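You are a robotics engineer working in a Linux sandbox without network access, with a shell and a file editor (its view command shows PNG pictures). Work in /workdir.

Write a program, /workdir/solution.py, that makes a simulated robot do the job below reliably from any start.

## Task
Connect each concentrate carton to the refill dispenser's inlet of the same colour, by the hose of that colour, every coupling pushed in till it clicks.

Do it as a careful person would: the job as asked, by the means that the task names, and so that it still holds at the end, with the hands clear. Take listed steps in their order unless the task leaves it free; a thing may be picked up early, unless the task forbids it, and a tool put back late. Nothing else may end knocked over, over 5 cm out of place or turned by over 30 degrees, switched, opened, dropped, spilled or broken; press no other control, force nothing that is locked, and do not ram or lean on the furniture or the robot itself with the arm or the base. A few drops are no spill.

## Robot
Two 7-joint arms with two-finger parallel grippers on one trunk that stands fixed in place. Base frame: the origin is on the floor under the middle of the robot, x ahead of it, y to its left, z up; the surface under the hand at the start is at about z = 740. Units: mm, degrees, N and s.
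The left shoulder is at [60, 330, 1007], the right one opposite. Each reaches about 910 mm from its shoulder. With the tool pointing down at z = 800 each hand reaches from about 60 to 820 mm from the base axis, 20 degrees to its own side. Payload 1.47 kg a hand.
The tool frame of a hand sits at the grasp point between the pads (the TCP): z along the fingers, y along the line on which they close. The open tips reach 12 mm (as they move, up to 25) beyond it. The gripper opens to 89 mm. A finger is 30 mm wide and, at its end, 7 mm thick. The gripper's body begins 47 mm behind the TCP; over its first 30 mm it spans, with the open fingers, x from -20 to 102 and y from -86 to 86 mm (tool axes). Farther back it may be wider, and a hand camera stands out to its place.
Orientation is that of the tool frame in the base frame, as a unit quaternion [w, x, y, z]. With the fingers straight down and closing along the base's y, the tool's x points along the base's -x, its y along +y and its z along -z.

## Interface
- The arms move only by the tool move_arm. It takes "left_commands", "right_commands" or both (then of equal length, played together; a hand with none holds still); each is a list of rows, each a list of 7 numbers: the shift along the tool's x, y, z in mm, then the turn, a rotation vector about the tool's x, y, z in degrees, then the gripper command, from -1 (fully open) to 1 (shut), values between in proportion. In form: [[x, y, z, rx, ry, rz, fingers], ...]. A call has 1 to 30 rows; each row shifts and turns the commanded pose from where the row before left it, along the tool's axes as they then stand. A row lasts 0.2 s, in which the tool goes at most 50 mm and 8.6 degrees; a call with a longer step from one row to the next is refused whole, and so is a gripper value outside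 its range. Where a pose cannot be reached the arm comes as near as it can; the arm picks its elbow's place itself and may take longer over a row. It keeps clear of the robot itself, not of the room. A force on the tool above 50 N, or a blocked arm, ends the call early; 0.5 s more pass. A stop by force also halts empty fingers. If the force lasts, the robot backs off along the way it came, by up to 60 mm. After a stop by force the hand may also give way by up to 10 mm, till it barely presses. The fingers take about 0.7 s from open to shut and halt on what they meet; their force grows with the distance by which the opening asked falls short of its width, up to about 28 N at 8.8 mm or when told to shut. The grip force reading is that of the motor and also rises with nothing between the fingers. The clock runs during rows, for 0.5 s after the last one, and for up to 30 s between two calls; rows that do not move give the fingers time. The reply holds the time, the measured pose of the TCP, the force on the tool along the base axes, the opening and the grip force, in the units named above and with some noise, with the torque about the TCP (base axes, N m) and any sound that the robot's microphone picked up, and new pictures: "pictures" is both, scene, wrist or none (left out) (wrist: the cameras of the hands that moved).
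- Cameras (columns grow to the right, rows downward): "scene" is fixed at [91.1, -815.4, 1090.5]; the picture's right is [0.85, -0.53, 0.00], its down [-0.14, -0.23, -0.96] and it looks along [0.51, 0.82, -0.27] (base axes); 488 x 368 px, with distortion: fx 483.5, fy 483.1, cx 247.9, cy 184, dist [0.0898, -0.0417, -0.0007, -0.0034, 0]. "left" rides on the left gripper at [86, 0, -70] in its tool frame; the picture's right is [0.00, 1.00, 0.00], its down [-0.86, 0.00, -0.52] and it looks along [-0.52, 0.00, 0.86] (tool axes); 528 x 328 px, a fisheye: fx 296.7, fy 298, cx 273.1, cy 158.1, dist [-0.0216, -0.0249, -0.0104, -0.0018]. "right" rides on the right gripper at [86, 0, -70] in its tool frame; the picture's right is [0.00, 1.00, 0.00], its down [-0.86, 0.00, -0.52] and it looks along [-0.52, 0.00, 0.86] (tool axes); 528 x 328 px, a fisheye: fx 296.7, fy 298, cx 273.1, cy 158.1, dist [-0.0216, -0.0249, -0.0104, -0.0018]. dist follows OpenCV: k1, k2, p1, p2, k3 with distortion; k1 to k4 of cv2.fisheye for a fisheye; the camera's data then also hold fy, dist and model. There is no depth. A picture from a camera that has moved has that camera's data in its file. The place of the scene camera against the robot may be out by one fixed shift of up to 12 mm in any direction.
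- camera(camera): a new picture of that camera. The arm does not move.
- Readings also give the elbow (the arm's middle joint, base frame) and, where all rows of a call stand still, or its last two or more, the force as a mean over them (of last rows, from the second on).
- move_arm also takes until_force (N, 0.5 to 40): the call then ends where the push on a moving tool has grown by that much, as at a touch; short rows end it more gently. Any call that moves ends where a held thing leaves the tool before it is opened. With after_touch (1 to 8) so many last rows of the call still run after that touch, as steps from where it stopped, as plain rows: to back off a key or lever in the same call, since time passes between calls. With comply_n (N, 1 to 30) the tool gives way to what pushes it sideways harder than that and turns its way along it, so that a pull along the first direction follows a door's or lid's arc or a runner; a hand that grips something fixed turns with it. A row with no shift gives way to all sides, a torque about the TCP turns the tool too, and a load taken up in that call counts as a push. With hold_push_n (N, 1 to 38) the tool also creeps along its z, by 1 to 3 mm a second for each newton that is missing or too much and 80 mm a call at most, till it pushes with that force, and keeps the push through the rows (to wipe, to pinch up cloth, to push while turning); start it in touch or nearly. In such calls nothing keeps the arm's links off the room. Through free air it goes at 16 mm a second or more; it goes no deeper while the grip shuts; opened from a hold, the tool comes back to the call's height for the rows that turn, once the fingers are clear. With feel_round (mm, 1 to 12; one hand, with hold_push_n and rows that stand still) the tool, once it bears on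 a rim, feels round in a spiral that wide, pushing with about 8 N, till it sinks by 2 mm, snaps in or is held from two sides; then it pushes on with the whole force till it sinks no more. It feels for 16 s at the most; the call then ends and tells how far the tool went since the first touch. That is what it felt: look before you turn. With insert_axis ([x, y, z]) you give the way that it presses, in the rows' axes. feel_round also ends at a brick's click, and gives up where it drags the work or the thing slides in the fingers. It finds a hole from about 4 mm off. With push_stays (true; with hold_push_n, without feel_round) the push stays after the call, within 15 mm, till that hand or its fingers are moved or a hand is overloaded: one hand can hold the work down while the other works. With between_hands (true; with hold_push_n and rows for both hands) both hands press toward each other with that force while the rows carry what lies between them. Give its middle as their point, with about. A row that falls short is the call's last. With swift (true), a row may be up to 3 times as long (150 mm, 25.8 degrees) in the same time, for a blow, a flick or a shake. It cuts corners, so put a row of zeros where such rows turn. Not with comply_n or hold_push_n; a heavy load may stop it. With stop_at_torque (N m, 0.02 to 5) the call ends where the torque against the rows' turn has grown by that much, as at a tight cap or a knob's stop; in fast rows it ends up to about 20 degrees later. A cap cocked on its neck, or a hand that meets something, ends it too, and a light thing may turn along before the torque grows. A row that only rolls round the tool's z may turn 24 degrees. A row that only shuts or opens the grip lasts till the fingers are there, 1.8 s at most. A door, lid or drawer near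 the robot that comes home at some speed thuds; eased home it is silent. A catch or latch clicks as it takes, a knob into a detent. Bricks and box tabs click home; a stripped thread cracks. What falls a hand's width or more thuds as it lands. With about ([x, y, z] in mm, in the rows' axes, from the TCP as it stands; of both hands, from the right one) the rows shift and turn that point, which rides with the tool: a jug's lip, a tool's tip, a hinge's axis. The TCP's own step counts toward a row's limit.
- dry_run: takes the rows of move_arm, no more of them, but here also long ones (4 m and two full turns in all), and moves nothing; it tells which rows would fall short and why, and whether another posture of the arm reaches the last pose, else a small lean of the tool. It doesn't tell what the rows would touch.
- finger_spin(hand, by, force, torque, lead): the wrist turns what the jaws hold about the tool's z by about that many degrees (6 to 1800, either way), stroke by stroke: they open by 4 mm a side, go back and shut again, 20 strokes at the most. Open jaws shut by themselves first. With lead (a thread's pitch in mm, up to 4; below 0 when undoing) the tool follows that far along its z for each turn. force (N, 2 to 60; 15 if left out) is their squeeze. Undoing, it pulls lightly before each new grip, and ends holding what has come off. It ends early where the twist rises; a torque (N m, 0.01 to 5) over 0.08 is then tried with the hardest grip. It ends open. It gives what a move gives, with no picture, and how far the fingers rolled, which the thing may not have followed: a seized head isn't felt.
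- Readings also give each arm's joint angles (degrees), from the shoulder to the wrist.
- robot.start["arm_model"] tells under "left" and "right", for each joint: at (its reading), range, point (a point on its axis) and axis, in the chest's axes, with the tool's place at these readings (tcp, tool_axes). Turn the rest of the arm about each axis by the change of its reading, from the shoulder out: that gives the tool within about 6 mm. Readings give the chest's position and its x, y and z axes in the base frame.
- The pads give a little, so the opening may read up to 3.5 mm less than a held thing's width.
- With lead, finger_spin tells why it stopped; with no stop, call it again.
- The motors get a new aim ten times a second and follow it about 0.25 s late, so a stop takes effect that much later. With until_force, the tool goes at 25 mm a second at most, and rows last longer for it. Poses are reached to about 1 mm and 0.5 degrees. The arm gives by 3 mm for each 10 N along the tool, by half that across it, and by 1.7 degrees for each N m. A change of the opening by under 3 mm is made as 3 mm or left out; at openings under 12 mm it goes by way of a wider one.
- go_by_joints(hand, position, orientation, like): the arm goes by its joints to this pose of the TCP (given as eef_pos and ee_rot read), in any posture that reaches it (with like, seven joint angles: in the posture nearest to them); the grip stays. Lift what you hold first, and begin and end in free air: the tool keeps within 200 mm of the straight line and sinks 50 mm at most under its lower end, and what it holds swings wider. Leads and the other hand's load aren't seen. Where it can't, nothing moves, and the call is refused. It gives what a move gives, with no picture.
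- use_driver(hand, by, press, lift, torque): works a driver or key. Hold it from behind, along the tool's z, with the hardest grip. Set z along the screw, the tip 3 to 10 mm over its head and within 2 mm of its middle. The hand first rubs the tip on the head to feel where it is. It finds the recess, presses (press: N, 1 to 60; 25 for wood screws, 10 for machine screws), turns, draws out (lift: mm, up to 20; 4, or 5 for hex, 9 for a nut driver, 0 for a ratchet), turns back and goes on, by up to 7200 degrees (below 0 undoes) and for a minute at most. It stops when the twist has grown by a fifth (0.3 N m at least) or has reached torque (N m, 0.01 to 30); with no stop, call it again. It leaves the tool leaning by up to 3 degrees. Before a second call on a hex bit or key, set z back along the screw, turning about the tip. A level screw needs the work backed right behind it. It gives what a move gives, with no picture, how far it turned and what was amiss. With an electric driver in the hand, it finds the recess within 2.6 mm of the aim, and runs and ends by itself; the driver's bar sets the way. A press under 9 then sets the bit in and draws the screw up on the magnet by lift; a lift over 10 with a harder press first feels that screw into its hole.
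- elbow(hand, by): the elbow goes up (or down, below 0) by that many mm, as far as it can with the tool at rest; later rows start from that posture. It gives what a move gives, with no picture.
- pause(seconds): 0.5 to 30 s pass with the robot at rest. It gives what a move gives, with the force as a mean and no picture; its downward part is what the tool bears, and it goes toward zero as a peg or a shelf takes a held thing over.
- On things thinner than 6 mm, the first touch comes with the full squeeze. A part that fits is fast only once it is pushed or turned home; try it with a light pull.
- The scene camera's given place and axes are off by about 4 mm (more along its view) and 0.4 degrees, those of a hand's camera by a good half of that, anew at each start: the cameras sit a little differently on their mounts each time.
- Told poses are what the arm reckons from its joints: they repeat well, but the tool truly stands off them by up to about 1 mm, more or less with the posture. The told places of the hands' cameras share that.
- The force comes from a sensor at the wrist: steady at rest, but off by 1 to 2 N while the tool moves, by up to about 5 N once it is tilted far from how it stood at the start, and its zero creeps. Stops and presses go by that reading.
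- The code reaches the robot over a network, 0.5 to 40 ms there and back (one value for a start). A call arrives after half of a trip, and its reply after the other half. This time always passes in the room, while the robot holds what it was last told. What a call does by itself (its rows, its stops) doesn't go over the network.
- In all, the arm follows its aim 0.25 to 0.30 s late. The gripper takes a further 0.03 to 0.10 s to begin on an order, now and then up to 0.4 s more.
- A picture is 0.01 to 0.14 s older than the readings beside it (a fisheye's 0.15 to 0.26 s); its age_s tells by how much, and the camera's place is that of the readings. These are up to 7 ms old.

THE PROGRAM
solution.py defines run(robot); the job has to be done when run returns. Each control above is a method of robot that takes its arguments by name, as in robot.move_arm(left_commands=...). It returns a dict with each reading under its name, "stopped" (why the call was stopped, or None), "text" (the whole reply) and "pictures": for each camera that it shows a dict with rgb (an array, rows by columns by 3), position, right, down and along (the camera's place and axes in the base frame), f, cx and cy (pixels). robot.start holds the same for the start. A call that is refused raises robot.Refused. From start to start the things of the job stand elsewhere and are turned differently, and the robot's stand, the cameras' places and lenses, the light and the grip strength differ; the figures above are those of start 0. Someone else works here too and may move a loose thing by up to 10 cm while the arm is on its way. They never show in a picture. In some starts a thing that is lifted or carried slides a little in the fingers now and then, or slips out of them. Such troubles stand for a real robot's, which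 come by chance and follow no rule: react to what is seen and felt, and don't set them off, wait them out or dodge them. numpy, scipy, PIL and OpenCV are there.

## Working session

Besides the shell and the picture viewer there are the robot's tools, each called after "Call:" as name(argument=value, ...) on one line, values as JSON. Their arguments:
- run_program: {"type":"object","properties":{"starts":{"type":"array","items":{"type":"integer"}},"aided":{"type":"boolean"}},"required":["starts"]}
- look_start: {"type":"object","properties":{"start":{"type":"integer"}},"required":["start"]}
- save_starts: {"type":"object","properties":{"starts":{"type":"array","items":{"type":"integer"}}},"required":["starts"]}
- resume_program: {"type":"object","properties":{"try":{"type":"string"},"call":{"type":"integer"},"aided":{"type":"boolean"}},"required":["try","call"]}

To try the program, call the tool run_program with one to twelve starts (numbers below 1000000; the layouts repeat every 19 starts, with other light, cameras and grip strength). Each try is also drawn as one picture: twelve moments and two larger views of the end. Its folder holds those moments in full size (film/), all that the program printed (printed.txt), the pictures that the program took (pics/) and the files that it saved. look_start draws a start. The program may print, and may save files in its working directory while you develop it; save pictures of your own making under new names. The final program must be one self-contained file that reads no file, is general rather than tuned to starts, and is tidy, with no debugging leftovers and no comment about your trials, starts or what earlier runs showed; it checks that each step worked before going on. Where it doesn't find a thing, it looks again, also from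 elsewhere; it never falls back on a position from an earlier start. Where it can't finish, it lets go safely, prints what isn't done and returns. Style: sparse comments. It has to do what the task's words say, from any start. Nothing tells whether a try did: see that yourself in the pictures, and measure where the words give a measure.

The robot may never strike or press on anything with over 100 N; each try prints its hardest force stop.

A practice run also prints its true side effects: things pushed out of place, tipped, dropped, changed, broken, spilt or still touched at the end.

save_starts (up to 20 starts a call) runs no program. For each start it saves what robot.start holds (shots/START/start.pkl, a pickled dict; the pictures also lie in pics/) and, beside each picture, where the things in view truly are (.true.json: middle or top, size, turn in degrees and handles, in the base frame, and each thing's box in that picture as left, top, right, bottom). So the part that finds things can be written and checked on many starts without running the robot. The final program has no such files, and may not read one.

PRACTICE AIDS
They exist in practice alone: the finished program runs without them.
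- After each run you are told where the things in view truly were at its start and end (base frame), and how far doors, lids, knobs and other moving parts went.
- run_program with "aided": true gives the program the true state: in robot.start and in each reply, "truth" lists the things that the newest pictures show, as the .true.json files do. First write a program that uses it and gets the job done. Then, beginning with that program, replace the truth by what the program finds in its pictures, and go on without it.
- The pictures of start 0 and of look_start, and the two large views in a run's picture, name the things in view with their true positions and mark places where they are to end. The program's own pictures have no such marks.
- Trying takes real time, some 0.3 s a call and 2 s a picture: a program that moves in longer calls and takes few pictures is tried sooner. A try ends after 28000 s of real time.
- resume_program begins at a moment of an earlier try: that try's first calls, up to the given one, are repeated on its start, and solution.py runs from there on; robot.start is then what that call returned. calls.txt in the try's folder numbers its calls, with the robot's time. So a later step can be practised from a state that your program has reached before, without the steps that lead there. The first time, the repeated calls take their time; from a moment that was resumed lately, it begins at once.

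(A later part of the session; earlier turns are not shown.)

```bash
cd /workdir && ls && wc -l src/*.py ex/harness.py solution.py && cat src/a_core.py src/b_vision.py
```

```text
build.sh
cache
cam.py
dev.py
ex
k2.py
kin.py
m1.py
m2.py
m3.py
m4.py
m5.py
mont.py
pics
runs
shots
show.py
solution.py
src
start0
t1.py
t10.py
t11.py
t12.py
t13.py
t14.py
t15.py
t16.py
t17.py
t18.py
t19.py
t2.py
t3.py
t4.py
t5.py
t6.py
t7.py
t8.py
t9.py
top.py
tr.py
v
   211 src/a_core.py
   344 src/b_vision.py
   150 src/c_plan.py
   150 src/d_motion.py
   122 src/e_scene.py
   423 src/f_job.py
    42 ex/harness.py
  1442 solution.py
  2884 total
"""Connects each concentrate carton to the dispenser's inlet of its colour, by the hose of that colour."""
from dataclasses import dataclass

import cv2
import numpy as np
from scipy import ndimage
from scipy.optimize import least_squares
from scipy.spatial.transform import Rotation

# Direction in the plane of log(R/G) and log(B/G): hue, its spread (degrees), and the usual strength.
COLOURS = {
    "pink": (27, 13, 0.85),
    "purple": (55, 13, 1.00),
    "blue": (142, 30, 0.80),
    "green": (233, 24, 1.20),
    "yellow": (275, 14, 1.45),
}
UP = np.array([0.0, 0.0, 1.0])

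# A coupling, along its axis from the middle of its square body (mm).
BODY_HALF, BODY_SIDE, BODY_ROUNDING, NOSE_TIP, HOSE_RADIUS = 13.0, 18.0, 2.0, 27.0, 3.0
HOSE_LENGTH = 520.0  # between the middles of its couplings
DISC_RADIUS, HOLE_RADIUS, SOCKET_HEIGHT = 14.5, 4.6, 40.0

FINGER_REACH, FINGER_HALF, FINGER_THICK, FULL_OPENING = 25.0, 15.0, 7.0, 89.0
# Outline of a wide-open finger in the tool frame, as the hand's camera sees it: ends of four edges.
FINGER_EDGES = np.array([
    [[14.5, 52.3, -2.0], [14.5, 52.3, 9.0]],
    [[14.5, 51.3, 11.2], [14.5, 48.2, 11.2]],
    [[8.5, 45.2, 11.2], [-9.5, 45.2, 11.2]],
    [[-15.5, 45.6, 5.0], [-15.5, 45.6, -15.0]],
])


def heading(yaw):
    return np.array([np.cos(np.radians(yaw)), np.sin(np.radians(yaw)), 0.0])


def unit(vectors):
    return vectors / (np.linalg.norm(vectors, axis=-1, keepdims=True) + 1e-12)


def wrap(angle):
    return (angle + 180.0) % 360.0 - 180.0


def axes(yaw, pitch=0.0, roll=0.0):
    """Columns: ahead, left, up. A positive pitch raises the front."""
    return Rotation.from_euler("xyz", [roll, -pitch, yaw], degrees=True).as_matrix()


def tool_axes(yaw=0.0, tilt=0.0):
    """Fingers down and the camera behind them; a positive tilt sets the tips ahead of the wrist."""
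    return axes(yaw, tilt) * [-1.0, 1.0, -1.0]


def sample(image, uv):
    flat = np.clip(uv, -1e4, 1e4).astype("f4").reshape(-1, 2)
    padded = np.resize(flat, (-(-len(flat) // 256), 256, 2))
    values = cv2.remap(image, padded, None, cv2.INTER_LINEAR, borderMode=cv2.BORDER_REPLICATE)
    return values.reshape(-1, *image.shape[2:])[:len(flat)].reshape(np.shape(uv)[:-1] + image.shape[2:])


class View:
    """A hand camera's picture with its pose and a soft mask for each hose colour."""

    def __init__(self, picture, tcp, tool, width, mount, richness):
        self.picture, self.tcp, self.tool = picture, tcp, tool
        self.rgb = np.asarray(picture["rgb"], np.float32)
        self.focal = np.array([picture["f"], picture["fy"]], float)
        self.centre = np.array([picture["cx"], picture["cy"]], float)
        self.dist = np.array(picture["dist"], float)
        u, _, vt = np.linalg.svd(np.array([picture["right"], picture["down"], picture["along"]], float))
        self.told = u @ vt
        self.set_mount(mount)
        self.light = np.log(self.rgb.mean(axis=2) + 6.0)
        self.clear = self._clear(width)
        self.chroma = self._chroma()
        self.set_richness(richness)

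    def set_mount(self, mount):
        self.origin = np.asarray(self.picture["position"], float) + mount[:3] @ self.told
        self.axes = Rotation.from_rotvec(mount[3:], degrees=True).as_matrix() @ self.told

    def _chroma(self):
        """Log colour ratios against the light's own cast."""
        smooth = cv2.GaussianBlur(self.rgb, (0, 0), 0.6)
        level = cv2.GaussianBlur(self.rgb.max(axis=2), (0, 0), 2.0)
        dim = np.clip((40.0 - level) / 25.0, 0, 1)[..., None]
        smooth = smooth * (1 - dim) + cv2.GaussianBlur(self.rgb, (0, 0), 1.3) * dim
        logs = np.log(smooth + 2.5)
        chroma = logs[..., [0, 2]] - logs[..., [1]]
        grey = (smooth.min(axis=2) > 18) & (smooth.max(axis=2) < 245) & (np.linalg.norm(chroma, axis=2) < 0.35)
        if grey.sum() > 500:
            chroma -= np.median(chroma[grey], axis=0)
        coarse = np.where(np.linalg.norm(chroma, axis=2, keepdims=True) < 0.25, chroma, 0.0)[::4, ::4]
        cast = [cv2.medianBlur(np.uint8(128.5 + 400 * coarse[..., k]), 25) for k in (0, 1)]
        return chroma - (cv2.resize(np.dstack(cast), chroma.shape[1::-1]) - np.float32(128)) / 400

    def set_richness(self, richness):
        hue = np.degrees(np.arctan2(self.chroma[..., 1], self.chroma[..., 0]))
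        # Glare adds white, so a bright pixel needs less colour to count.
        darkest = cv2.GaussianBlur(self.rgb.min(axis=2), (0, 0), 0.8)
        glare = np.clip(2.6 * darkest / np.percentile(darkest, 80), 1.0, 2.8)
        strength = np.linalg.norm(self.chroma, axis=2) * glare
        self.tints = {}
        for (name, (middle, spread, usual)), rich in zip(COLOURS.items(), richness):
            likeness = np.clip((spread - np.abs(wrap(hue - middle))) / 5.0 + 0.5, 0, 1)
            self.tints[name] = (likeness * strength / (usual * rich)).astype("f4")
        self.masks = {name: np.clip((tint - 0.3) / 0.4, 0, 1) for name, tint in self.tints.items()}
        self.coloured = np.max(list(self.masks.values()), axis=0)

    def _clear(self, width):
        """One where the picture shows the room, zero on the fingers and at the rim."""
        rows, cols = np.indices(self.light.shape)
        clear = (np.hypot(cols - self.centre[0], rows - self.centre[1]) < 0.93 * self.focal[0]).astype("f4")
        clear[[0, -1]] = clear[:, [0, -1]] = 0
        reach = FINGER_REACH - 12.0 * (width / FULL_OPENING) ** 3
        for side in (-1, 1):
            for low, high in (((-17, 0, -30), (17, 10, reach + 1)), ((-20, 2, -47), (22, 40, reach - 30))):
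                box = np.stack(np.meshgrid(*np.linspace(low, high, 3).T), axis=-1).reshape(-1, 3)
                corners = self.tcp + ((box + [0, width / 2, 0]) * [1, side, 1]) @ self.tool.T
                cv2.fillConvexPoly(clear, cv2.convexHull(np.round(self.project(corners)).astype(np.int32)), 0.0)
        return clear

    def _bend(self, angle):
        a = angle * angle
        return 1 + a * (self.dist[0] + a * (self.dist[1] + a * (self.dist[2] + a * self.dist[3])))

    def project(self, points):
        q = (np.asarray(points, float) - self.origin) @ self.axes.T
        radius = np.hypot(q[..., 0], q[..., 1]) + 1e-9
        angle = np.arctan2(radius, q[..., 2])
        bent = angle * self._bend(np.minimum(angle, 1.15))
        return q[..., :2] * (bent / radius)[..., None] * self.focal + self.centre

    def scale(self, point):
        """Pixels for each millimetre at a point."""
        return self.focal[0] / np.linalg.norm(point - self.origin)

    def ray(self, uv):
        d = (np.asarray(uv, float) - self.centre) / self.focal
        bent = np.linalg.norm(d, axis=-1) + 1e-9
        angle = bent
        for _ in range(8):
            angle = bent / self._bend(np.minimum(angle, 1.15))
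        return np.concatenate([d * (np.sin(angle) / bent)[..., None], np.cos(angle)[..., None]], axis=-1) @ self.axes

    def at_height(self, uv, z):
        ray = self.ray(uv)
        return self.origin + ray * ((z - self.origin[2]) / np.minimum(ray[..., 2], -1e-3))[..., None]


def find_edges(image, uv, normals, reach):
    """How far along each normal the image rises most steeply, and by how much per pixel."""
    steps = np.arange(-reach - 1, reach + 1.01, 0.25)
    profile = sample(image, uv[:, None] + steps[:, None] * normals[:, None])
    slope = ndimage.gaussian_filter1d(profile, 2.5, axis=1, order=1, mode="nearest") * 4
    peak = slope[:, 4:-4].argmax(axis=1) + 4
    rows = np.arange(len(uv))
    before, top, after = slope[rows, peak - 1], slope[rows, peak], slope[rows, peak + 1]
    fine = np.clip(0.5 * (before - after) / np.minimum(before - 2 * top + after, -1e-9), -1, 1)
    return steps[peak] + 0.25 * fine, top


def measure_richness(views):
    """How strongly this camera shows each hose colour."""
    levels = []
    for name in COLOURS:
        tints = np.concatenate([view.tints[name][view.masks[name] > 0] for view in views])
        levels.append(np.percentile(tints, 75) if len(tints) > 400 else 1.0)
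    return np.clip(np.array(levels) / np.median(levels), 0.8, 1.1) * np.clip(np.median(levels), 0.5, 1.3)


def calibrate_mount(views):
    """The camera's true seat on the hand, from the wide-open fingers in its pictures."""
    view = views[0]
    along = np.linspace(0, 1, 8)[:, None, None]
    half = (FINGER_EDGES[:, 0] * (1 - along) + FINGER_EDGES[:, 1] * along).reshape(-1, 3)
    ahead = np.tile(FINGER_EDGES[:, 1] - FINGER_EDGES[:, 0], (8, 1))
    outline = np.vstack([half, half * [1, -1, 1]])
    tangent = np.vstack([ahead, ahead * [1, -1, 1]])
    in_camera = np.mean([(v.tcp + outline @ v.tool.T - v.picture["position"]) @ v.told.T for v in views], axis=0)
    points = view.picture["position"] + in_camera @ view.told

    def pixels(mount):
        view.set_mount(mount)
        return view.project(points)

    uv = pixels(np.zeros(6))
    run = view.project(points + 0.05 * tangent @ view.tool.T) - uv
    normals = np.stack([run[:, 1], -run[:, 0]], axis=1) / np.linalg.norm(run, axis=1, keepdims=True)
    normals[:len(half)] *= -1
    image = np.mean([v.rgb.mean(axis=2) for v in views], axis=0)
    light = cv2.GaussianBlur(np.log(image + 10), (0, 0), 0.8)
    rates = np.stack([pixels(step) - uv for step in np.eye(6)[:3]])
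    grid = np.mgrid[-6:6.1:0.4, -6:6.1:0.4, -6:6.1:1.0].reshape(3, -1).T
    spots = uv + np.tensordot(grid, rates, 1)
    rise = sample(light, spots + 1.5 * normals) - sample(light, spots - 1.5 * normals)
    fit = np.r_[grid[np.minimum(rise, 0.5).mean(axis=1).argmax()], np.zeros(4)]
    for reach in (3.0, 2.0):
        uv = pixels(fit[:6])
        shift, slope = find_edges(image, uv, normals, reach)
        weight = np.clip(slope / 8.0, 0, 1)

        def errors(x):
            miss = ((pixels(x[:6]) - uv) * normals).sum(axis=1) + x[6] - shift
            return np.r_[miss * weight, x[3:6] * 4.0, x[6]]

        fit = least_squares(errors, fit, loss="soft_l1", f_scale=0.3).x
    return fit[:6]


@dataclass(eq=False)
class Socket:
    colour: str
    centre: np.ndarray
    yaw: float = 0.0  # of the way in
    score: float = 0.0
    filled: bool = False
    clicked: bool = False

    @property
    def inward(self):
        return heading(self.yaw)


@dataclass(eq=False)
class Coupling:
    colour: str
    centre: np.ndarray
    yaw: float
    pitch: float = 0.0
    roll: float = 0.0
    score: float = 0.0
    socket: Socket = None
    leg: np.ndarray = None

    @property
    def axes(self):
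        return axes(self.yaw, self.pitch, self.roll)

    def at(self, along):
        return self.centre + along * self.axes[:, 0]


def ring(radius, count):
    angles = np.arange(count) * 2 * np.pi / count
    return radius * np.stack([np.zeros(count), np.cos(angles), np.sin(angles)], axis=1)


def socket_scores(views, centres, yaw=0.0):
    """For each colour, how much these places look like an upright disc with a dark hole."""
    total, seen = {name: 0.0 for name in COLOURS}, 0.0
    shape = np.vstack([ring(10.0, 8), ring(18.5, 8), np.zeros((1, 3))]) @ axes(yaw).T
    for view in views:
        uv = view.project(centres[:, None] + shape)
        weight = sample(view.clear, uv).min(axis=1) * (view.origin[2] - centres[:, 2] < 1.5 * np.abs(
            (centres - view.origin) @ heading(yaw)))
        light, chroma = sample(view.light, uv), sample(view.chroma, uv)
        hole = np.clip((np.sort(light[:, :8], axis=1)[:, 2] - light[:, 16]) / 0.3, 0, 1)
        rim = np.linalg.norm(chroma[:, :8] - chroma[:, 8:16], axis=2) + np.abs(light[:, :8] - light[:, 8:16])
        rim = np.clip(rim / 0.35, 0, 1).mean(axis=1)
        for name in COLOURS:
            disc = sample(view.masks[name], uv[:, :8]).mean(axis=1)
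            total[name] = total[name] + weight * disc * rim * (0.2 + 0.8 * hole)
        seen = seen + weight
    return {name: score / np.maximum(seen, 1.5) for name, score in total.items()}


def find_sockets(views, table, low, high, yaw=0.0):
    """The two likeliest sockets of each colour between two corners (x, y)."""
    grid = np.mgrid[low[0]:high[0]:3.0, low[1]:high[1]:3.0, 0:1].reshape(3, -1).T + UP * (table + SOCKET_HEIGHT)
    tinted = np.zeros(len(grid), bool)
    for view in views:
        tinted |= sample(cv2.dilate(view.coloured, np.ones((5, 5))), view.project(grid)) > 0.5
    grid, sockets = grid[tinted], []
    if len(grid):
        for name, scores in socket_scores(views, grid, yaw).items():
            for _ in range(2):
                best = scores.argmax()
                sockets.append(Socket(name, grid[best], yaw, scores[best]))
                scores = np.where(np.abs(grid[:, 1] - grid[best, 1]) < 45, 0.0, scores)
    return [socket for socket in sockets if socket.score > 0.35]


def fit_socket(views, socket, table):
    """Refines a socket's place and turn from the edges of its disc and hole in near views."""
    offsets = np.mgrid[-14:14.1:2, -10:10.1:2, -6:6.1:2].reshape(3, -1).T
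    scores = socket_scores(views, socket.centre + offsets, socket.yaw)[socket.colour]
    if scores.max() < 0.3:
        return None
    fit = np.r_[socket.centre + np.average(offsets, axis=0, weights=(scores / scores.max()) ** 12), socket.yaw, 0, 0]
    spokes = ring(1.0, 28)
    for reach in (3.5, 2.0, 1.2):
        marks, turned = [], spokes @ axes(fit[3]).T
        for view in views:
            logs = np.log(view.rgb + 8.0)
            paint = np.median(sample(logs, view.project(fit[:3] + 10.0 * turned)), axis=0)
            ground = np.median(sample(logs, view.project(fit[:3] + 19.0 * turned)), axis=0)
            outward = logs @ ((ground - paint) / np.sum((ground - paint) ** 2)).astype("f4")
            for kind, (radius, image) in enumerate(((DISC_RADIUS, outward), (HOLE_RADIUS, view.light))):
                uv = view.project(fit[:3] + radius * turned)
                run = np.roll(uv, 1, axis=0) - np.roll(uv, -1, axis=0)
                normals = unit(run[:, ::-1] * [1, -1])
                normals *= np.sign(np.sum(normals * (uv - uv.mean(axis=0))))
                shift, slope = find_edges(image, uv, normals, max(2.0, reach * view.scale(fit[:3])))
                weight = np.clip(slope / 0.12, 0, 1) * sample(view.clear, uv)
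                marks.append((view, kind, radius, uv + shift[:, None] * normals, normals, weight))

        def errors(x):
            turned = spokes @ axes(x[3]).T
            misses = [(((view.project(x[:3] + radius * turned) - found) * normals).sum(axis=1) + x[4 + kind]) * weight
                      for view, kind, radius, found, normals, weight in marks]
            return np.concatenate([*misses, x[4:] * 0.5, [0.02 * (x[3] - socket.yaw), 0.5 * (x[2] - table - SOCKET_HEIGHT)]])

        fit = least_squares(errors, fit, loss="cauchy", f_scale=0.5).x
    score = socket_scores(views, fit[None, :3], fit[3])[socket.colour][0]
    return Socket(socket.colour, fit[:3], fit[3], score) if score > 0.55 else None


def outline(eye):
    """Points on a coupling's coloured silhouette and their outward normals, in its own frame, seen from eye."""
    half = np.array([BODY_HALF, BODY_SIDE / 2, BODY_SIDE / 2])
    core = half - BODY_ROUNDING
    points, runs, outs = [], [], []
    for k, i, j in ((0, 1, 2), (1, 2, 0), (2, 0, 1)):
        for a, b in ((1, 1), (1, -1), (-1, 1), (-1, -1)):
            if (a * eye[i] > core[i]) != (b * eye[j] > core[j]):
                for place in np.linspace(-0.9, 0.9, 7 if k == 0 else 5):
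                    point = np.zeros(3)
                    point[[k, i, j]] = place, a, b
                    points.append(point * core)
                    runs.append(np.eye(3)[k])
                    outs.append(point * (1 - np.eye(3)[k]))
    points, runs, outs = np.array(points), np.array(runs), np.array(outs)
    normals = unit(np.cross(runs, points - eye))
    normals *= np.sign((normals * outs).sum(axis=1))[:, None]
    points = points + BODY_ROUNDING * normals

    stations = np.array([-15.0, -17.5, -20.0, -25.0, -29.0, -33.0])
    radii = np.array([5.3, 5.0, 4.7, HOSE_RADIUS, HOSE_RADIUS, HOSE_RADIUS])
    beads, sizes = np.outer(stations, [1, 0, 0]), radii + 1.2
    if eye[0] > 0:
        beads, sizes = np.vstack([beads, np.outer([15, 19, 23, 26], [1, 0, 0])]), np.r_[sizes, [5.5] * 4]
    gaps = np.linalg.norm(np.cross(unit(points - eye)[:, None], beads - eye), axis=2)
    bare = (gaps > sizes).all(axis=1)

    side = unit(np.cross([1.0, 0.0, 0.0], eye))
    sides = np.repeat([side, -side], len(stations), axis=0)
    tail = np.tile(beads[:len(stations)], (2, 1)) + sides * np.tile(radii, 2)[:, None]
    bounds = (np.array([-half - 1, half + 1])[:, None] - eye) / (tail - eye + 1e-9)
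    free = bounds.min(axis=0).max(axis=1) > bounds.max(axis=0).min(axis=1)
    return np.vstack([points[bare], tail[free]]), np.vstack([normals[bare], sides[free]])


CORE_POINTS = np.array([[x, y, 0.0] for x in (-9, -3, 3, 9) for y in (-5, 0, 5)])
TAIL_POINTS = np.outer([-17.0, -21.0, -26.0, -31.0, -36.0], [1, 0, 0])


def coupling_scores(views, coupling, offsets, margin=2.0):
    """How well a coupling, moved by each offset, matches its colour's masks; up to 1."""
    turn, total, seen = coupling.axes, 0.0, 0.0
    for view in views:
        rim, normals = outline((view.origin - coupling.centre) @ turn)
        apart = max(margin, 2.0 / view.scale(coupling.centre)) * normals
        local = np.vstack([rim - apart, rim + apart, CORE_POINTS, TAIL_POINTS, [[NOSE_TIP, 0, 0]]])
        uv = view.project(coupling.centre + local @ turn.T)
        weight = (sample(view.clear, uv) > 0.99).mean() ** 6
        shifts = view.project(coupling.centre + offsets) - view.project(coupling.centre)
        own = sample(view.masks[coupling.colour], uv + shifts[:, None])
        other = sample(view.coloured, uv + shifts[:, None]) - own
        count = len(rim)
        inside, outside = own[:, :count] + 0.5 * other[:, :count], own[:, count:2 * count]
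        filled = (own + 0.6 * other)[:, 2 * count:]
        core, tail, nose = filled[:, :len(CORE_POINTS)], filled[:, len(CORE_POINTS):-1], own[:, -1]
        solid = core.mean(axis=1) * np.clip(2.5 * own[:, 2 * count:2 * count + len(CORE_POINTS)].mean(axis=1), 0, 1)
        match = (inside - outside).mean(axis=1) * solid * (0.6 + 0.4 * tail.mean(axis=1)) * (1 - 0.15 * nose)
        total, seen = total + weight * match, seen + weight
    return total / max(seen, 0.9)


def fit_coupling(views, coupling, table, reaches=(3.5, 2.0, 1.5)):
    """Refines a coupling's pose from the edges of its colour in the views."""
    fit = np.r_[coupling.centre, coupling.yaw, coupling.pitch, coupling.roll, 0.0]
    for reach in reaches:
        turn, marks = axes(*fit[3:6]), []
        for view in views:
            rim, normals = outline((view.origin - fit[:3]) @ turn)
            uv = view.project(fit[:3] + rim @ turn.T)
            normals = unit(view.project(fit[:3] + (rim + 0.1 * normals) @ turn.T) - uv)
            tint = np.minimum(view.tints[coupling.colour], 1.0)
            shift, slope = find_edges(-tint, uv, normals, max(2.0, reach * view.scale(fit[:3])))
            found = uv + shift[:, None] * normals
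            beyond = sample(view.coloured, found + 3 * normals)
            weight = np.clip(slope / 0.12 - 0.2, 0, 1) * sample(view.clear, found + 2 * normals) * (1 - 0.6 * beyond)
            marks.append((view, rim, found, normals, weight))

        def errors(x):
            turn = axes(*x[3:6])
            misses = [(((view.project(x[:3] + rim @ turn.T) - found) * normals).sum(axis=1) + x[6]) * weight
                      for view, rim, found, normals, weight in marks]
            rise = x[2] - table - BODY_SIDE / 2
            return np.concatenate([*misses, [0.04 * rise, 0.5 * min(rise + 2, 0), 0.06 * x[4], 0.06 * x[5], x[6]]])

        fit = least_squares(errors, fit, loss="cauchy", f_scale=0.8, x_scale=[1, 1, 1, 3, 3, 3, 0.3], max_nfev=15).x
    result = Coupling(coupling.colour, fit[:3], wrap(fit[3]), fit[4], fit[5])
    result.score = coupling_scores(views, result, np.zeros((1, 3)))[0]
    return result


def match_coupling(views, colour, place, table, yaws=range(0, 360, 15), span=9.0):
    """The coupling of this colour that fits best near a place."""
    offsets = np.mgrid[-span:span + 0.1:span / 4, -span:span + 0.1:span / 4, -3:7:3.0].reshape(3, -1).T
    trials = []
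    for yaw in yaws:
        scores = coupling_scores(views, Coupling(colour, place, yaw), offsets, 3.0)
        trials.append(Coupling(colour, place + offsets[scores.argmax()], yaw, score=scores.max()))
    first = max(trials, key=lambda trial: trial.score)
    if first.score < 0.2:
        return first
    rivals = [t for t in trials if abs(wrap(t.yaw - first.yaw)) > 40 and t.score > 0.75 * first.score]
    starts = [first] + sorted(rivals, key=lambda trial: -trial.score)[:2]
    return max((fit_coupling(views, start, table) for start in starts), key=lambda fit: fit.score)


def thick_places(views, colour, table, low, high):
    """Places between two corners where all views show something of this colour that is thicker than a hose."""
    pitch = 3.0
    plane = np.moveaxis(np.mgrid[low[0]:high[0]:pitch, low[1]:high[1]:pitch, 0:1][..., 0], 0, -1)
    best, height = np.zeros(plane.shape[:2], "f4"), np.zeros(plane.shape[:2])
    for rise in (9.0, 17.0, 27.0, 38.0):
        total, seen = 0.0, 0.0
        for view in views:
            uv = view.project(plane + UP * (table + rise))
            weight = sample(view.clear, uv)
            total, seen = total + weight * sample(view.masks[colour], uv), seen + weight
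        filled = cv2.GaussianBlur(((total / np.maximum(seen, 1)) ** 2).astype("f4"), (0, 0), 5.5 / pitch)
        filled *= 1 - 0.003 * rise
        best, height = np.maximum(best, filled), np.where(filled > best, rise, height)
    peaks = np.argwhere((best > 0.3) & (best == cv2.dilate(best, np.ones((5, 5)))))
    peaks = sorted(peaks, key=lambda peak: -best[tuple(peak)])
    return [plane[tuple(peak)] + UP * (table + height[tuple(peak)]) for peak in peaks]


def nearest_views(views, place, count=4):
    shown = [view for view in views if sample(view.clear, view.project(place + ring(20.0, 4))).min() > 0.99]
    return sorted(shown, key=lambda view: np.linalg.norm(view.origin - place))[:count]


def find_couplings(views, colour, table, low, high, is_free=lambda place: True):
    """Couplings of one colour between two corners (x, y), the clearest first."""
    found = []
    for place in list(filter(is_free, thick_places(views, colour, table, low, high)))[:6]:
        near = nearest_views(views, place)
        if near:
            found.append(match_coupling(near, colour, place, table))
    kept = []
    for coupling in sorted(found, key=lambda c: -c.score):
        if coupling.score > 0.3 and is_free(coupling.centre):
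            if all(np.linalg.norm(coupling.centre - other.centre) > 15 for other in kept):
                kept.append(coupling)
    return kept


def hose_evidence(views, colour, points):
    """Along a hose's middle every view shows its colour, or that of a hose lying on it."""
    own, other, seen = 0.0, 0.0, 0.0
    for view in views:
        uv = view.project(points)
        weight = sample(view.clear, uv) * (300.0 / np.linalg.norm(points - view.origin, axis=-1)) ** 3
        mask = sample(view.masks[colour], uv)
        own, other, seen = own + weight * mask, other + weight * (sample(view.coloured, uv) - mask), seen + weight
    return own / np.maximum(seen, 0.2), other / np.maximum(seen, 0.2)


def trace_hose(views, coupling, table, length):
    """The middle line of a hose from a coupling's nose on, as far as it is seen."""
    step, beam = 10.0, 40
    turns, rises = np.mgrid[-32:33:8.0, -6:6.1:2.0].reshape(2, -1)
    paths = np.array([[coupling.at(along) for along in (20.0, 10.0, 0.0, -10.0, -20.0)]])
    yaws, scores, best = np.array([coupling.yaw + 180.0]), np.zeros(1), (0.0, paths[0])
    views = sorted(views, key=lambda view: np.linalg.norm(view.origin - coupling.at(-150.0)))[:5]
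    for _ in range(int(length / step) - 1):
        ahead = np.radians(yaws[:, None] + turns)
        moves = np.stack([step * np.cos(ahead), step * np.sin(ahead), rises + 0 * ahead], axis=-1)
        tips = paths[:, -1, None] + moves
        tips[..., 2] = np.maximum(tips[..., 2], table + HOSE_RADIUS)
        own, other = hose_evidence(views, coupling.colour, tips)
        gains = own + 0.45 * other - 0.3 - 0.2 * (turns / 32) ** 2 - 0.01 * np.abs(rises) - 0.001 * (tips[..., 2] - table)
        totals = (scores[:, None] + gains).ravel()
        order = np.argsort(-totals)[:20 * beam]
        cells = np.round(tips.reshape(-1, 3)[order] / [2.0, 2.0, 3.0])
        kept = order[np.sort(np.unique(cells, axis=0, return_index=True)[1])[:beam]]
        paths = np.concatenate([paths[kept // len(turns)], tips.reshape(-1, 1, 3)[kept]], axis=1)
        yaws, scores = np.degrees(ahead).ravel()[kept], totals[kept]
        if scores[0] > best[0]:
            best = scores[0], paths[0]
    return best[1]


def find_ends(views, colour, table, area, known, is_free):
    """Adds the free ends of a hose to the known ones; a faint or missing end is sought by following the hose."""
    found = find_couplings(views, colour, table, *area, is_free) if len(known) < 2 else []
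    ends = (known + found)[:2]
    if len(known) < 2 and ends and (len(ends) < 2 or ends[1].score < 0.6):
        line = trace_hose(views, ends[0], table, HOSE_LENGTH)
        if len(line) * 10.0 > HOSE_LENGTH - 40:
            run = line[-2] - line[-6]
            yaws = np.degrees(np.arctan2(run[1], run[0])) + np.arange(-45, 46, 15)
            for place in line[-1:-6:-2]:
                near = nearest_views(views, place)
                if near:
                    found.append(match_coupling(near, colour, place + UP * 3, table, yaws))
        rivals = [end for end in found if np.linalg.norm(end.centre - ends[0].centre) > 15 and is_free(end.centre)]
        merits = [end.score + 0.2 * (np.linalg.norm(end.centre - line[-2]) < 35) for end in rivals]
        ends[1:] = [rivals[np.argmax(merits)]] if rivals and max(merits) > 0.4 else []
    for end in ends:
        end.leg = trace_hose(views, end, table, HOSE_LENGTH / 2)
    return ends


def resample(line, count):
    lengths = np.r_[0.0, np.cumsum(np.linalg.norm(np.diff(line, axis=0), axis=1))]
    return np.stack([np.interp(np.linspace(0, lengths[-1], count), lengths, column) for column in line.T], axis=1)


def lies_over(views, *ends):
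    """Where the legs of two ends meet: whether the first is on top anywhere, and whether the second is."""
    lines = [resample(end.leg, 5 * len(end.leg)) for end in ends]
    gaps = np.linalg.norm(lines[0][:, None, :2] - lines[1][:, :2], axis=2)
    meetings, count = ndimage.label(gaps < 7.0, np.ones((3, 3)))
    verdicts = [False, False]
    for label in range(1, count + 1):
        if gaps[meetings == label].min() < 4.0:
            parts = [line[np.unique(rows)] for line, rows in zip(lines, np.nonzero(meetings == label))]
            hidden = [np.sort(hose_evidence(views, end.colour, part)[1])[-3:].mean() for end, part in zip(ends, parts)]
            lead = hidden[1] - hidden[0] + (parts[0][:, 2].mean() - parts[1][:, 2].mean()) / 15.0
            verdicts[int(lead < 0)] = True
    return verdicts


def slip_in_hand(view, coupling):
    """How far a held coupling sits above its expected pose and how far its nose is raised, from its cross edges."""
    across, arc = np.array([-6.5, -5.0, -3.5, 3.5, 5.0, 6.5]), np.radians([-50, -30, -10, 10, 30, 50])
    edges = np.array([[[12.4, y, 8.4] for y in across], [[-12.4, y, 8.4] for y in across],
                      [[-12.4, y, -8.4] for y in 7.0 * np.tanh(across / 3)],
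                      [[-13.0, 5.5 * np.sin(angle), 5.5 * np.cos(angle)] for angle in arc]])
    trials = np.mgrid[-9:9.1:0.25, -24:24.1:1.0].reshape(2, -1).T
    turns = Rotation.from_euler("y", -trials[:, 1:], degrees=True).as_matrix()
    local = np.einsum("nij,ekj->neki", turns, edges) + trials[:, 0, None, None, None] * UP
    slope = np.gradient(cv2.GaussianBlur(np.log(view.rgb + 8), (0, 0), 1.0), axis=0)
    found = sample(slope, view.project(coupling.centre + local @ coupling.axes.T)).mean(axis=2)
    scores = np.sqrt(np.minimum(np.linalg.norm(found, axis=-1), 0.4)).sum(axis=1)
    return trials[np.argmax(scores - (trials[:, 0] / 12) ** 2 - (trials[:, 1] / 30) ** 2)]
```

```bash
cd /workdir && cat src/c_plan.py src/d_motion.py
```

```text
PARK_DEPTH, LEG_POINTS, WIDEST_SPAN = 95.0, 16, 310.0


@dataclass
class Layout:
    """The hoses seen from above. A place is depth + 1j * y, with the depth measured back from the sockets.

    Ends 2k and 2k + 1 belong to hose k, and so do sockets 2k and 2k + 1.
    """
    places: np.ndarray
    legs: np.ndarray  # from each end's nose to the middle of its hose
    over: np.ndarray  # over[a, b]: leg a lies on leg b
    plugged: np.ndarray
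    movable: np.ndarray
    sockets: np.ndarray  # y; a plugged end has its own socket's
    park_ys: np.ndarray
    grips: np.ndarray  # bit sets of the arms and postures that serve each end,
    socket_grips: np.ndarray  # each socket,
    park_grips: np.ndarray  # and each parking place
    tolls: np.ndarray  # extra costs for an end's first move to each socket, then to each parking place
    hindrances: np.ndarray  # extra costs for taking an end before all others


def hanging_legs(ends, twins):
    """The U that a hose forms behind its two ends."""
    half_span = np.abs((ends - twins).imag) / 2
    apex = (ends + twins) / 2 + np.sqrt(np.maximum((HOSE_LENGTH / 2.18) ** 2 - half_span ** 2, 900.0))
    share = np.linspace(0, 1, LEG_POINTS)[:, None] ** 1.2 * np.pi / 2
    noses = np.array([ends, twins])[:, None] - 20.0
    return noses + (apex - noses).real * np.sin(share) + 1j * (apex - noses).imag * (1 - np.cos(share))


def passing(legs, start, goal):
    """For a straight way: which legs it crosses, each drawn on to the sockets, and their gaps to its two ends."""
    length = np.abs(goal - start)[:, None] + 1e-3
    lines = np.concatenate([1j * legs[:1].imag, legs])
    local = (lines - start[:, None].astype("c8")) * ((goal - start + 1e-3).conj()[:, None] / length).astype("c8")
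    along, aside = local.real.copy(), local.imag.copy()
    swaps = (aside[:-1] > 0) != (aside[1:] > 0)
    where = (along[1:] * aside[:-1] - along[:-1] * aside[1:]) / (aside[:-1] - aside[1:] + np.float32(1e-6))
    crossed = np.logical_xor.reduce(swaps & (where > 0) & (where < length))
    aside *= aside
    return crossed, *(np.sqrt((aside + (along - np.float32(end)) ** 2)[1:].min(axis=0)) for end in (0.0, length))


def schedule(layout, plans):
    """The moves of many plans in their order: the end, its parking place or -1, its socket, and whether it counts.

    For each end a plan holds when it is parked (never, if after it is plugged), when it is plugged, where it is
    parked, and for every other end whether it changes sockets with its twin.
    """
    rows, count = np.arange(len(plans))[:, None], len(layout.places)
    wanted = (plans[..., :2] <= plans[..., 1:2]) & layout.movable[:, None]
    order = np.argsort(np.where(wanted, plans[..., :2], 9.0).reshape(len(plans), -1), axis=1, kind="stable")
    ends = order // 2
    spots = np.clip(plans[rows, ends, 2] * len(layout.park_ys), 0, len(layout.park_ys) - 1).astype(int)
    swaps = (plans[:, ::2, 3] > 0.5) & ~layout.plugged.reshape(-1, 2).any(axis=1)
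    sockets = (np.arange(count) ^ swaps.repeat(2, axis=1))[rows, ends]
    return ends, np.where(order % 2, -1, spots), sockets, wanted.reshape(len(plans), -1)[rows, order]


def plan_costs(layout, plans):
    """Plays many plans on a simple model: a carried end passes over what it crosses and drags its hose behind."""
    moves = schedule(layout, plans)
    rows = np.arange(len(moves[0]))
    places, over, plugged, grips = (
        np.repeat(part[None], len(rows), axis=0) for part in (layout.places, layout.over, layout.plugged, layout.grips))
    legs = np.repeat(layout.legs.T[:, None].astype("c8"), len(rows), axis=1)
    guessed, moved, costs = np.zeros_like(plugged), np.zeros_like(plugged), np.zeros(len(rows))
    hoses = np.arange(len(layout.places)) // 2
    for turn, (end, park, socket, counts) in enumerate(zip(*(part.T for part in moves))):
        if not counts.any():
            break
        twin, parking = end ^ 1, park >= 0
        start, other = places[rows, end], places[rows, twin]
        goal = np.where(parking, PARK_DEPTH + 1j * layout.park_ys[park], 12.0 + 1j * layout.sockets[socket])
        goal_grips = np.where(parking, layout.park_grips[park], layout.socket_grips[socket])
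        foreign, others = hoses != (end // 2)[:, None], np.arange(len(hoses)) != end[:, None]
        cost = 0.5 * parking + 15.0 * (grips[rows, end] & goal_grips == 0)
        cost += layout.tolls[end, np.where(parking, len(hoses) + park, socket)] * ~moved[rows, end]
        cost += layout.hindrances[end] * (turn == 0)

        doubt = 1.0 * (guessed | guessed[rows, end][:, None])
        crossed, gaps, goal_gaps = passing(legs, start, goal + 35.0 * ~parking)
        crossed &= others
        nearness = np.clip((32.0 + 20.0 * doubt - gaps) / (16.0 + 14.0 * doubt), 0, 1) * others
        cost += (nearness * np.where(plugged | over[rows, :, end], 3.5, 1.2)).sum(axis=1)
        cost += parking * (np.clip((45.0 - goal_gaps) / 20.0, 0, 1) * others).sum(axis=1)

        on_end, on_twin = over[rows, :, end] & foreign, over[rows, :, twin] & foreign
        above = np.maximum(1.0 * on_end, 0.7 * on_twin).reshape(len(rows), -1, 2).max(axis=2).repeat(2, axis=1)
        anchored = plugged.reshape(len(rows), -1, 2).any(axis=2).repeat(2, axis=1)
        travel = np.abs(goal - start)
        links = crossed & ~over[rows, end]
        cost += (links * above * (2.5 + 1.0 * anchored)).sum(axis=1) + 4.0 * links[rows, twin]
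        cost += (0.15 + (above * ~anchored).max(axis=1) + 0.3 * above.max(axis=1)) * travel / 200.0
        over[rows, end] ^= crossed

        span, loose = (other - goal).imag, ~plugged[rows, twin]
        excess = np.maximum(np.abs(span) - WIDEST_SPAN, 0.0)
        pushed = other.real - 0.5 * np.maximum((start - goal).real - 40.0, 0.0) - 10.0
        cost += np.where(loose, excess / 40.0 + np.clip((45.0 - pushed) / 30.0, 0, 1), excess / 10.0)
        other = np.where(loose, np.maximum(pushed, 30.0) + 1j * (other.imag - np.sign(span) * excess), other)
        places[rows, end], places[rows, twin] = goal, other
        legs[:, rows, end], legs[:, rows, twin] = hanging_legs(goal, other)
        plugged[rows, end], grips[rows, end] = ~parking, goal_grips
        guessed[rows, end] = guessed[rows, twin] = moved[rows, end] = True
        costs += counts * cost
    return costs


def vary(plans, movable, random):
    """Copies of the plans, each changed at one to three ends."""
    plans, rows = plans.copy(), np.arange(len(plans))
    for chance in (1.0, 0.5, 0.2):
        end = random.choice(movable, len(rows))
        park, plug, spot, swap = old = plans[rows, end].T
        a, b, c = random.random((3, len(rows)))
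        never = np.full(len(rows), 2.0)
        options = np.array([
            old, (park, a, spot, swap), (park, a, spot, swap), (never, a, spot, swap), (never, plug, spot, swap),
            (np.minimum(park, 2.0 * (park > plug) + a * plug), plug, spot + 0.15 * (b - 0.5), swap),
            (park, plug, spot + 0.15 * (b - 0.5), swap), (a * plug, plug, b, swap), (a * c, c, b, swap),
            (plug, plug + a * (1 - plug), b, swap), (park, plug, spot, 1 - swap)])
        kind = random.integers(1, len(options), len(rows)) * (random.random(len(rows)) < chance)
        plans[rows, end] = options[kind, :, rows]
    return plans


def best_plan(layout, earlier=None, crowd=256):
    """Anneals a crowd of plans, of which one is the earlier best; returns the best."""
    random, movable = np.random.default_rng(0), np.flatnonzero(layout.movable)
    plans = random.random((crowd, len(layout.places), 4)) * [1, 1, 1, 0] + [2, 0, 0, 0]
    if earlier is not None:
        plans[0] = earlier
    costs = plan_costs(layout, plans)
    best = costs.min(), plans[costs.argmin()].copy()
    for heat in np.geomspace(0.7, 0.12, 10 + 5 * len(movable) ** 2):
        trials = vary(plans, movable, random)
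        trial_costs = plan_costs(layout, trials)
        taken = trial_costs < costs - heat * np.log(random.random(crowd))
        plans[taken], costs[taken] = trials[taken], trial_costs[taken]
        ranking = np.argsort(costs)
        parents = random.choice(ranking[:crowd // 3], 5)
        plans[ranking[-5:]], costs[ranking[-5:]] = plans[parents], costs[parents]
        if costs[ranking[0]] < best[0]:
            best = costs[ranking[0]], plans[ranking[0]].copy()
    return best[1]


GRIP_TILT, APPROACH_OPENING, ROW_HEIGHT = 12.0, 26.0, 100.0
GRIP_OFFSET = np.array([-12.0, 0.0, 20.6])  # the TCP in the frame of the coupling it holds
# Outermost points of a nearly shut hand in the tool frame: fingertips, knuckles, palm, camera, front box.
HAND_POINTS = np.array([[x, y * side, z] for side in (-1, 1) for x, y, z in (
    (-15, 20, 25.5), (15, 20, 25.5), (-15, 27, 16), (-8, 66, -40), (8, 66, -40), (-25, 52, -45), (25, 52, -45),
    (105, 18, -60), (-57, 20, -77))])
# The last joint's dead zone lies about straight ahead, so each posture serves one side of it.
ELBOW_OUT, ELBOW_IN = (-125, 45, 133, 125, -33, 90, -158), (106, 42, -138, 128, 27, 85, 137)


def grip_pose(coupling, table, along=0.0, lift=0.0):
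    frame = axes(coupling.yaw, coupling.pitch if abs(coupling.pitch) > 7 else 0.0)
    tool = frame @ tool_axes(0, GRIP_TILT)
    position = coupling.centre + frame @ GRIP_OFFSET + along * heading(coupling.yaw)
    lowest = (position + HAND_POINTS @ tool.T)[:, 2].min()
    return position + UP * max(0.0, table + 1.0 + lift - lowest), tool


def seated(socket):
    """A coupling that is home in this socket."""
    return Coupling(socket.colour, socket.centre - (BODY_HALF - 1) * socket.inward, socket.yaw, score=1.0, socket=socket)


class Rig:
    """The robot, its newest readings and its two arms."""

    def __init__(self, robot):
        self.robot = robot
        self.state = robot.start
        self.arms = [Arm(self, "right", -1.0), Arm(self, "left", 1.0)]

    def call(self, control, **arguments):
        self.state = getattr(self.robot, control)(**arguments)
        return self.state


class Arm:
    def __init__(self, rig, name, side):
        self.rig, self.name, self.side = rig, name, side
        self.shoulder = np.array([60.0, 330.0 * side, 1007.0])
        self.rest = np.array([380.0, 420.0 * side, 1030.0])
        self.opening = FULL_OPENING
        self.mount, self.richness = np.zeros(6), np.ones(len(COLOURS))

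    def reading(self, key):
        return np.array(self.rig.state[f"{self.name}_{key}"], float)

    @property
    def position(self):
        return self.reading("eef_pos")

    @property
    def tool(self):
        return Rotation.from_quat(np.roll(self.reading("ee_rot"), -1)).as_matrix()

    @property
    def width(self):
        return float(self.reading("width"))

    @property
    def force(self):
        return self.reading("mean force" if f"{self.name}_mean force" in self.rig.state else "ft_force")

    def strain(self, posture, pose):
        """Below 1 where this posture suits a pose, by the arm's stretch and the last joint's range."""
        position, tool = pose
        run = position - 250.0 * tool[:, 2] - self.shoulder
        turn = wrap(np.degrees(np.arctan2(-tool[0, 1], tool[1, 1]) - np.arctan2(run[1], run[0]))) * self.side
        turn = turn if posture is ELBOW_IN else -turn
        return max(np.linalg.norm(run) / 712.0, 0.0 if turn > 150 else 0.8 + turn / 190.0)

    def rows(self, way, step=45.0, turn=8.0):
        """Rows that lead from the present pose through poses of (position, tool axes or None)."""
        position, tool, rows = self.position, self.tool, []
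        for goal, goal_tool in way:
            twist = np.zeros(3) if goal_tool is None else Rotation.from_matrix(tool.T @ goal_tool).as_rotvec(True)
            count = max(1, int(np.ceil(max(np.linalg.norm(goal - position) / step, np.linalg.norm(twist) / turn))))
            for _ in range(count):
                rows.append([*(tool.T @ (goal - position) / count), *(twist / count)])
                tool = tool @ Rotation.from_rotvec(twist / count, degrees=True).as_matrix()
            position = goal
        return rows

    def commands(self, rows):
        fingers = 1.0 - 2.0 * self.opening / FULL_OPENING
        return {f"{self.name}_commands": [[*map(float, row), fingers] for row in rows]}

    def play(self, rows, still=0, **options):
        """Runs the rows; false if they were stopped or fell short."""
        rows = list(rows) + [np.zeros(6)] * still
        for first in range(0, len(rows), 30):
            reply = self.rig.call("move_arm", **self.commands(rows[first:first + 30]), **options)
            if reply["stopped"] or any("out of reach" in key for key in reply):
                note("   stop", len(LOG), self.name, self.position, self.force, (reply["stopped"] or "out of reach")[:70])  # dev
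                return False
        return True

    def move(self, *way, step=45.0, still=0, **options):
        return self.play(self.rows(way, step), still, **options)

    def shift(self, by, step=45.0, still=0, **options):
        return self.move((self.position + by, None), step=step, still=still, **options)

    def feel_to(self, *way, limit=6.0):
        """Goes slowly and stops at a touch."""
        return self.move(*way, step=5.0, until_force=limit)

    def settle(self, position, tool, tolerance=0.5):
        for _ in range(3):
            if np.linalg.norm(self.position - position) > tolerance:
                self.move((position, tool), step=10.0, still=2)

    def grip(self, opening):
        self.opening = opening
        self.play([], still=3)

    def reaches(self, way):
        rows = self.rows(way, 200.0, 40.0)[:30]
        try:
            return not any("fall short" in key for key in self.rig.robot.dry_run(**self.commands(rows)))
        except self.rig.robot.Refused:
            return False

    def withdraw(self, posture=ELBOW_OUT):
        """Goes up to the resting place and takes a posture there."""
        position = self.position
        if position[2] < self.rest[2] - 100:
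            self.move((np.array([position[0] - 20, position[1], self.rest[2] - 80]), None))
        self.opening = FULL_OPENING
        if np.linalg.norm(self.position - self.rest) > 5:
            self.move((self.rest, None))
        if np.abs(self.reading("joint angles") - posture).max() > 12:
            upright = np.roll(Rotation.from_matrix(tool_axes()).as_quat(), 1)
            try:
                self.rig.call("go_by_joints", hand=self.name, position=self.rest.tolist(), orientation=upright.tolist(),
                              like=list(posture))
                note("   posture", self.name, self.reading("joint angles").round())  # dev
            except self.rig.robot.Refused:
                note("   posture refused", self.name, self.reading("joint angles").round())  # dev
                self.move((self.rest, tool_axes()))

    def look_from(self, position, tool):
        self.move((position, tool), still=5)
        return self.look()

    def look(self):
        picture = self.rig.robot.camera(camera=self.name)["pictures"][self.name]
        return View(picture, self.position, self.tool, self.width, self.mount, self.richness)
```

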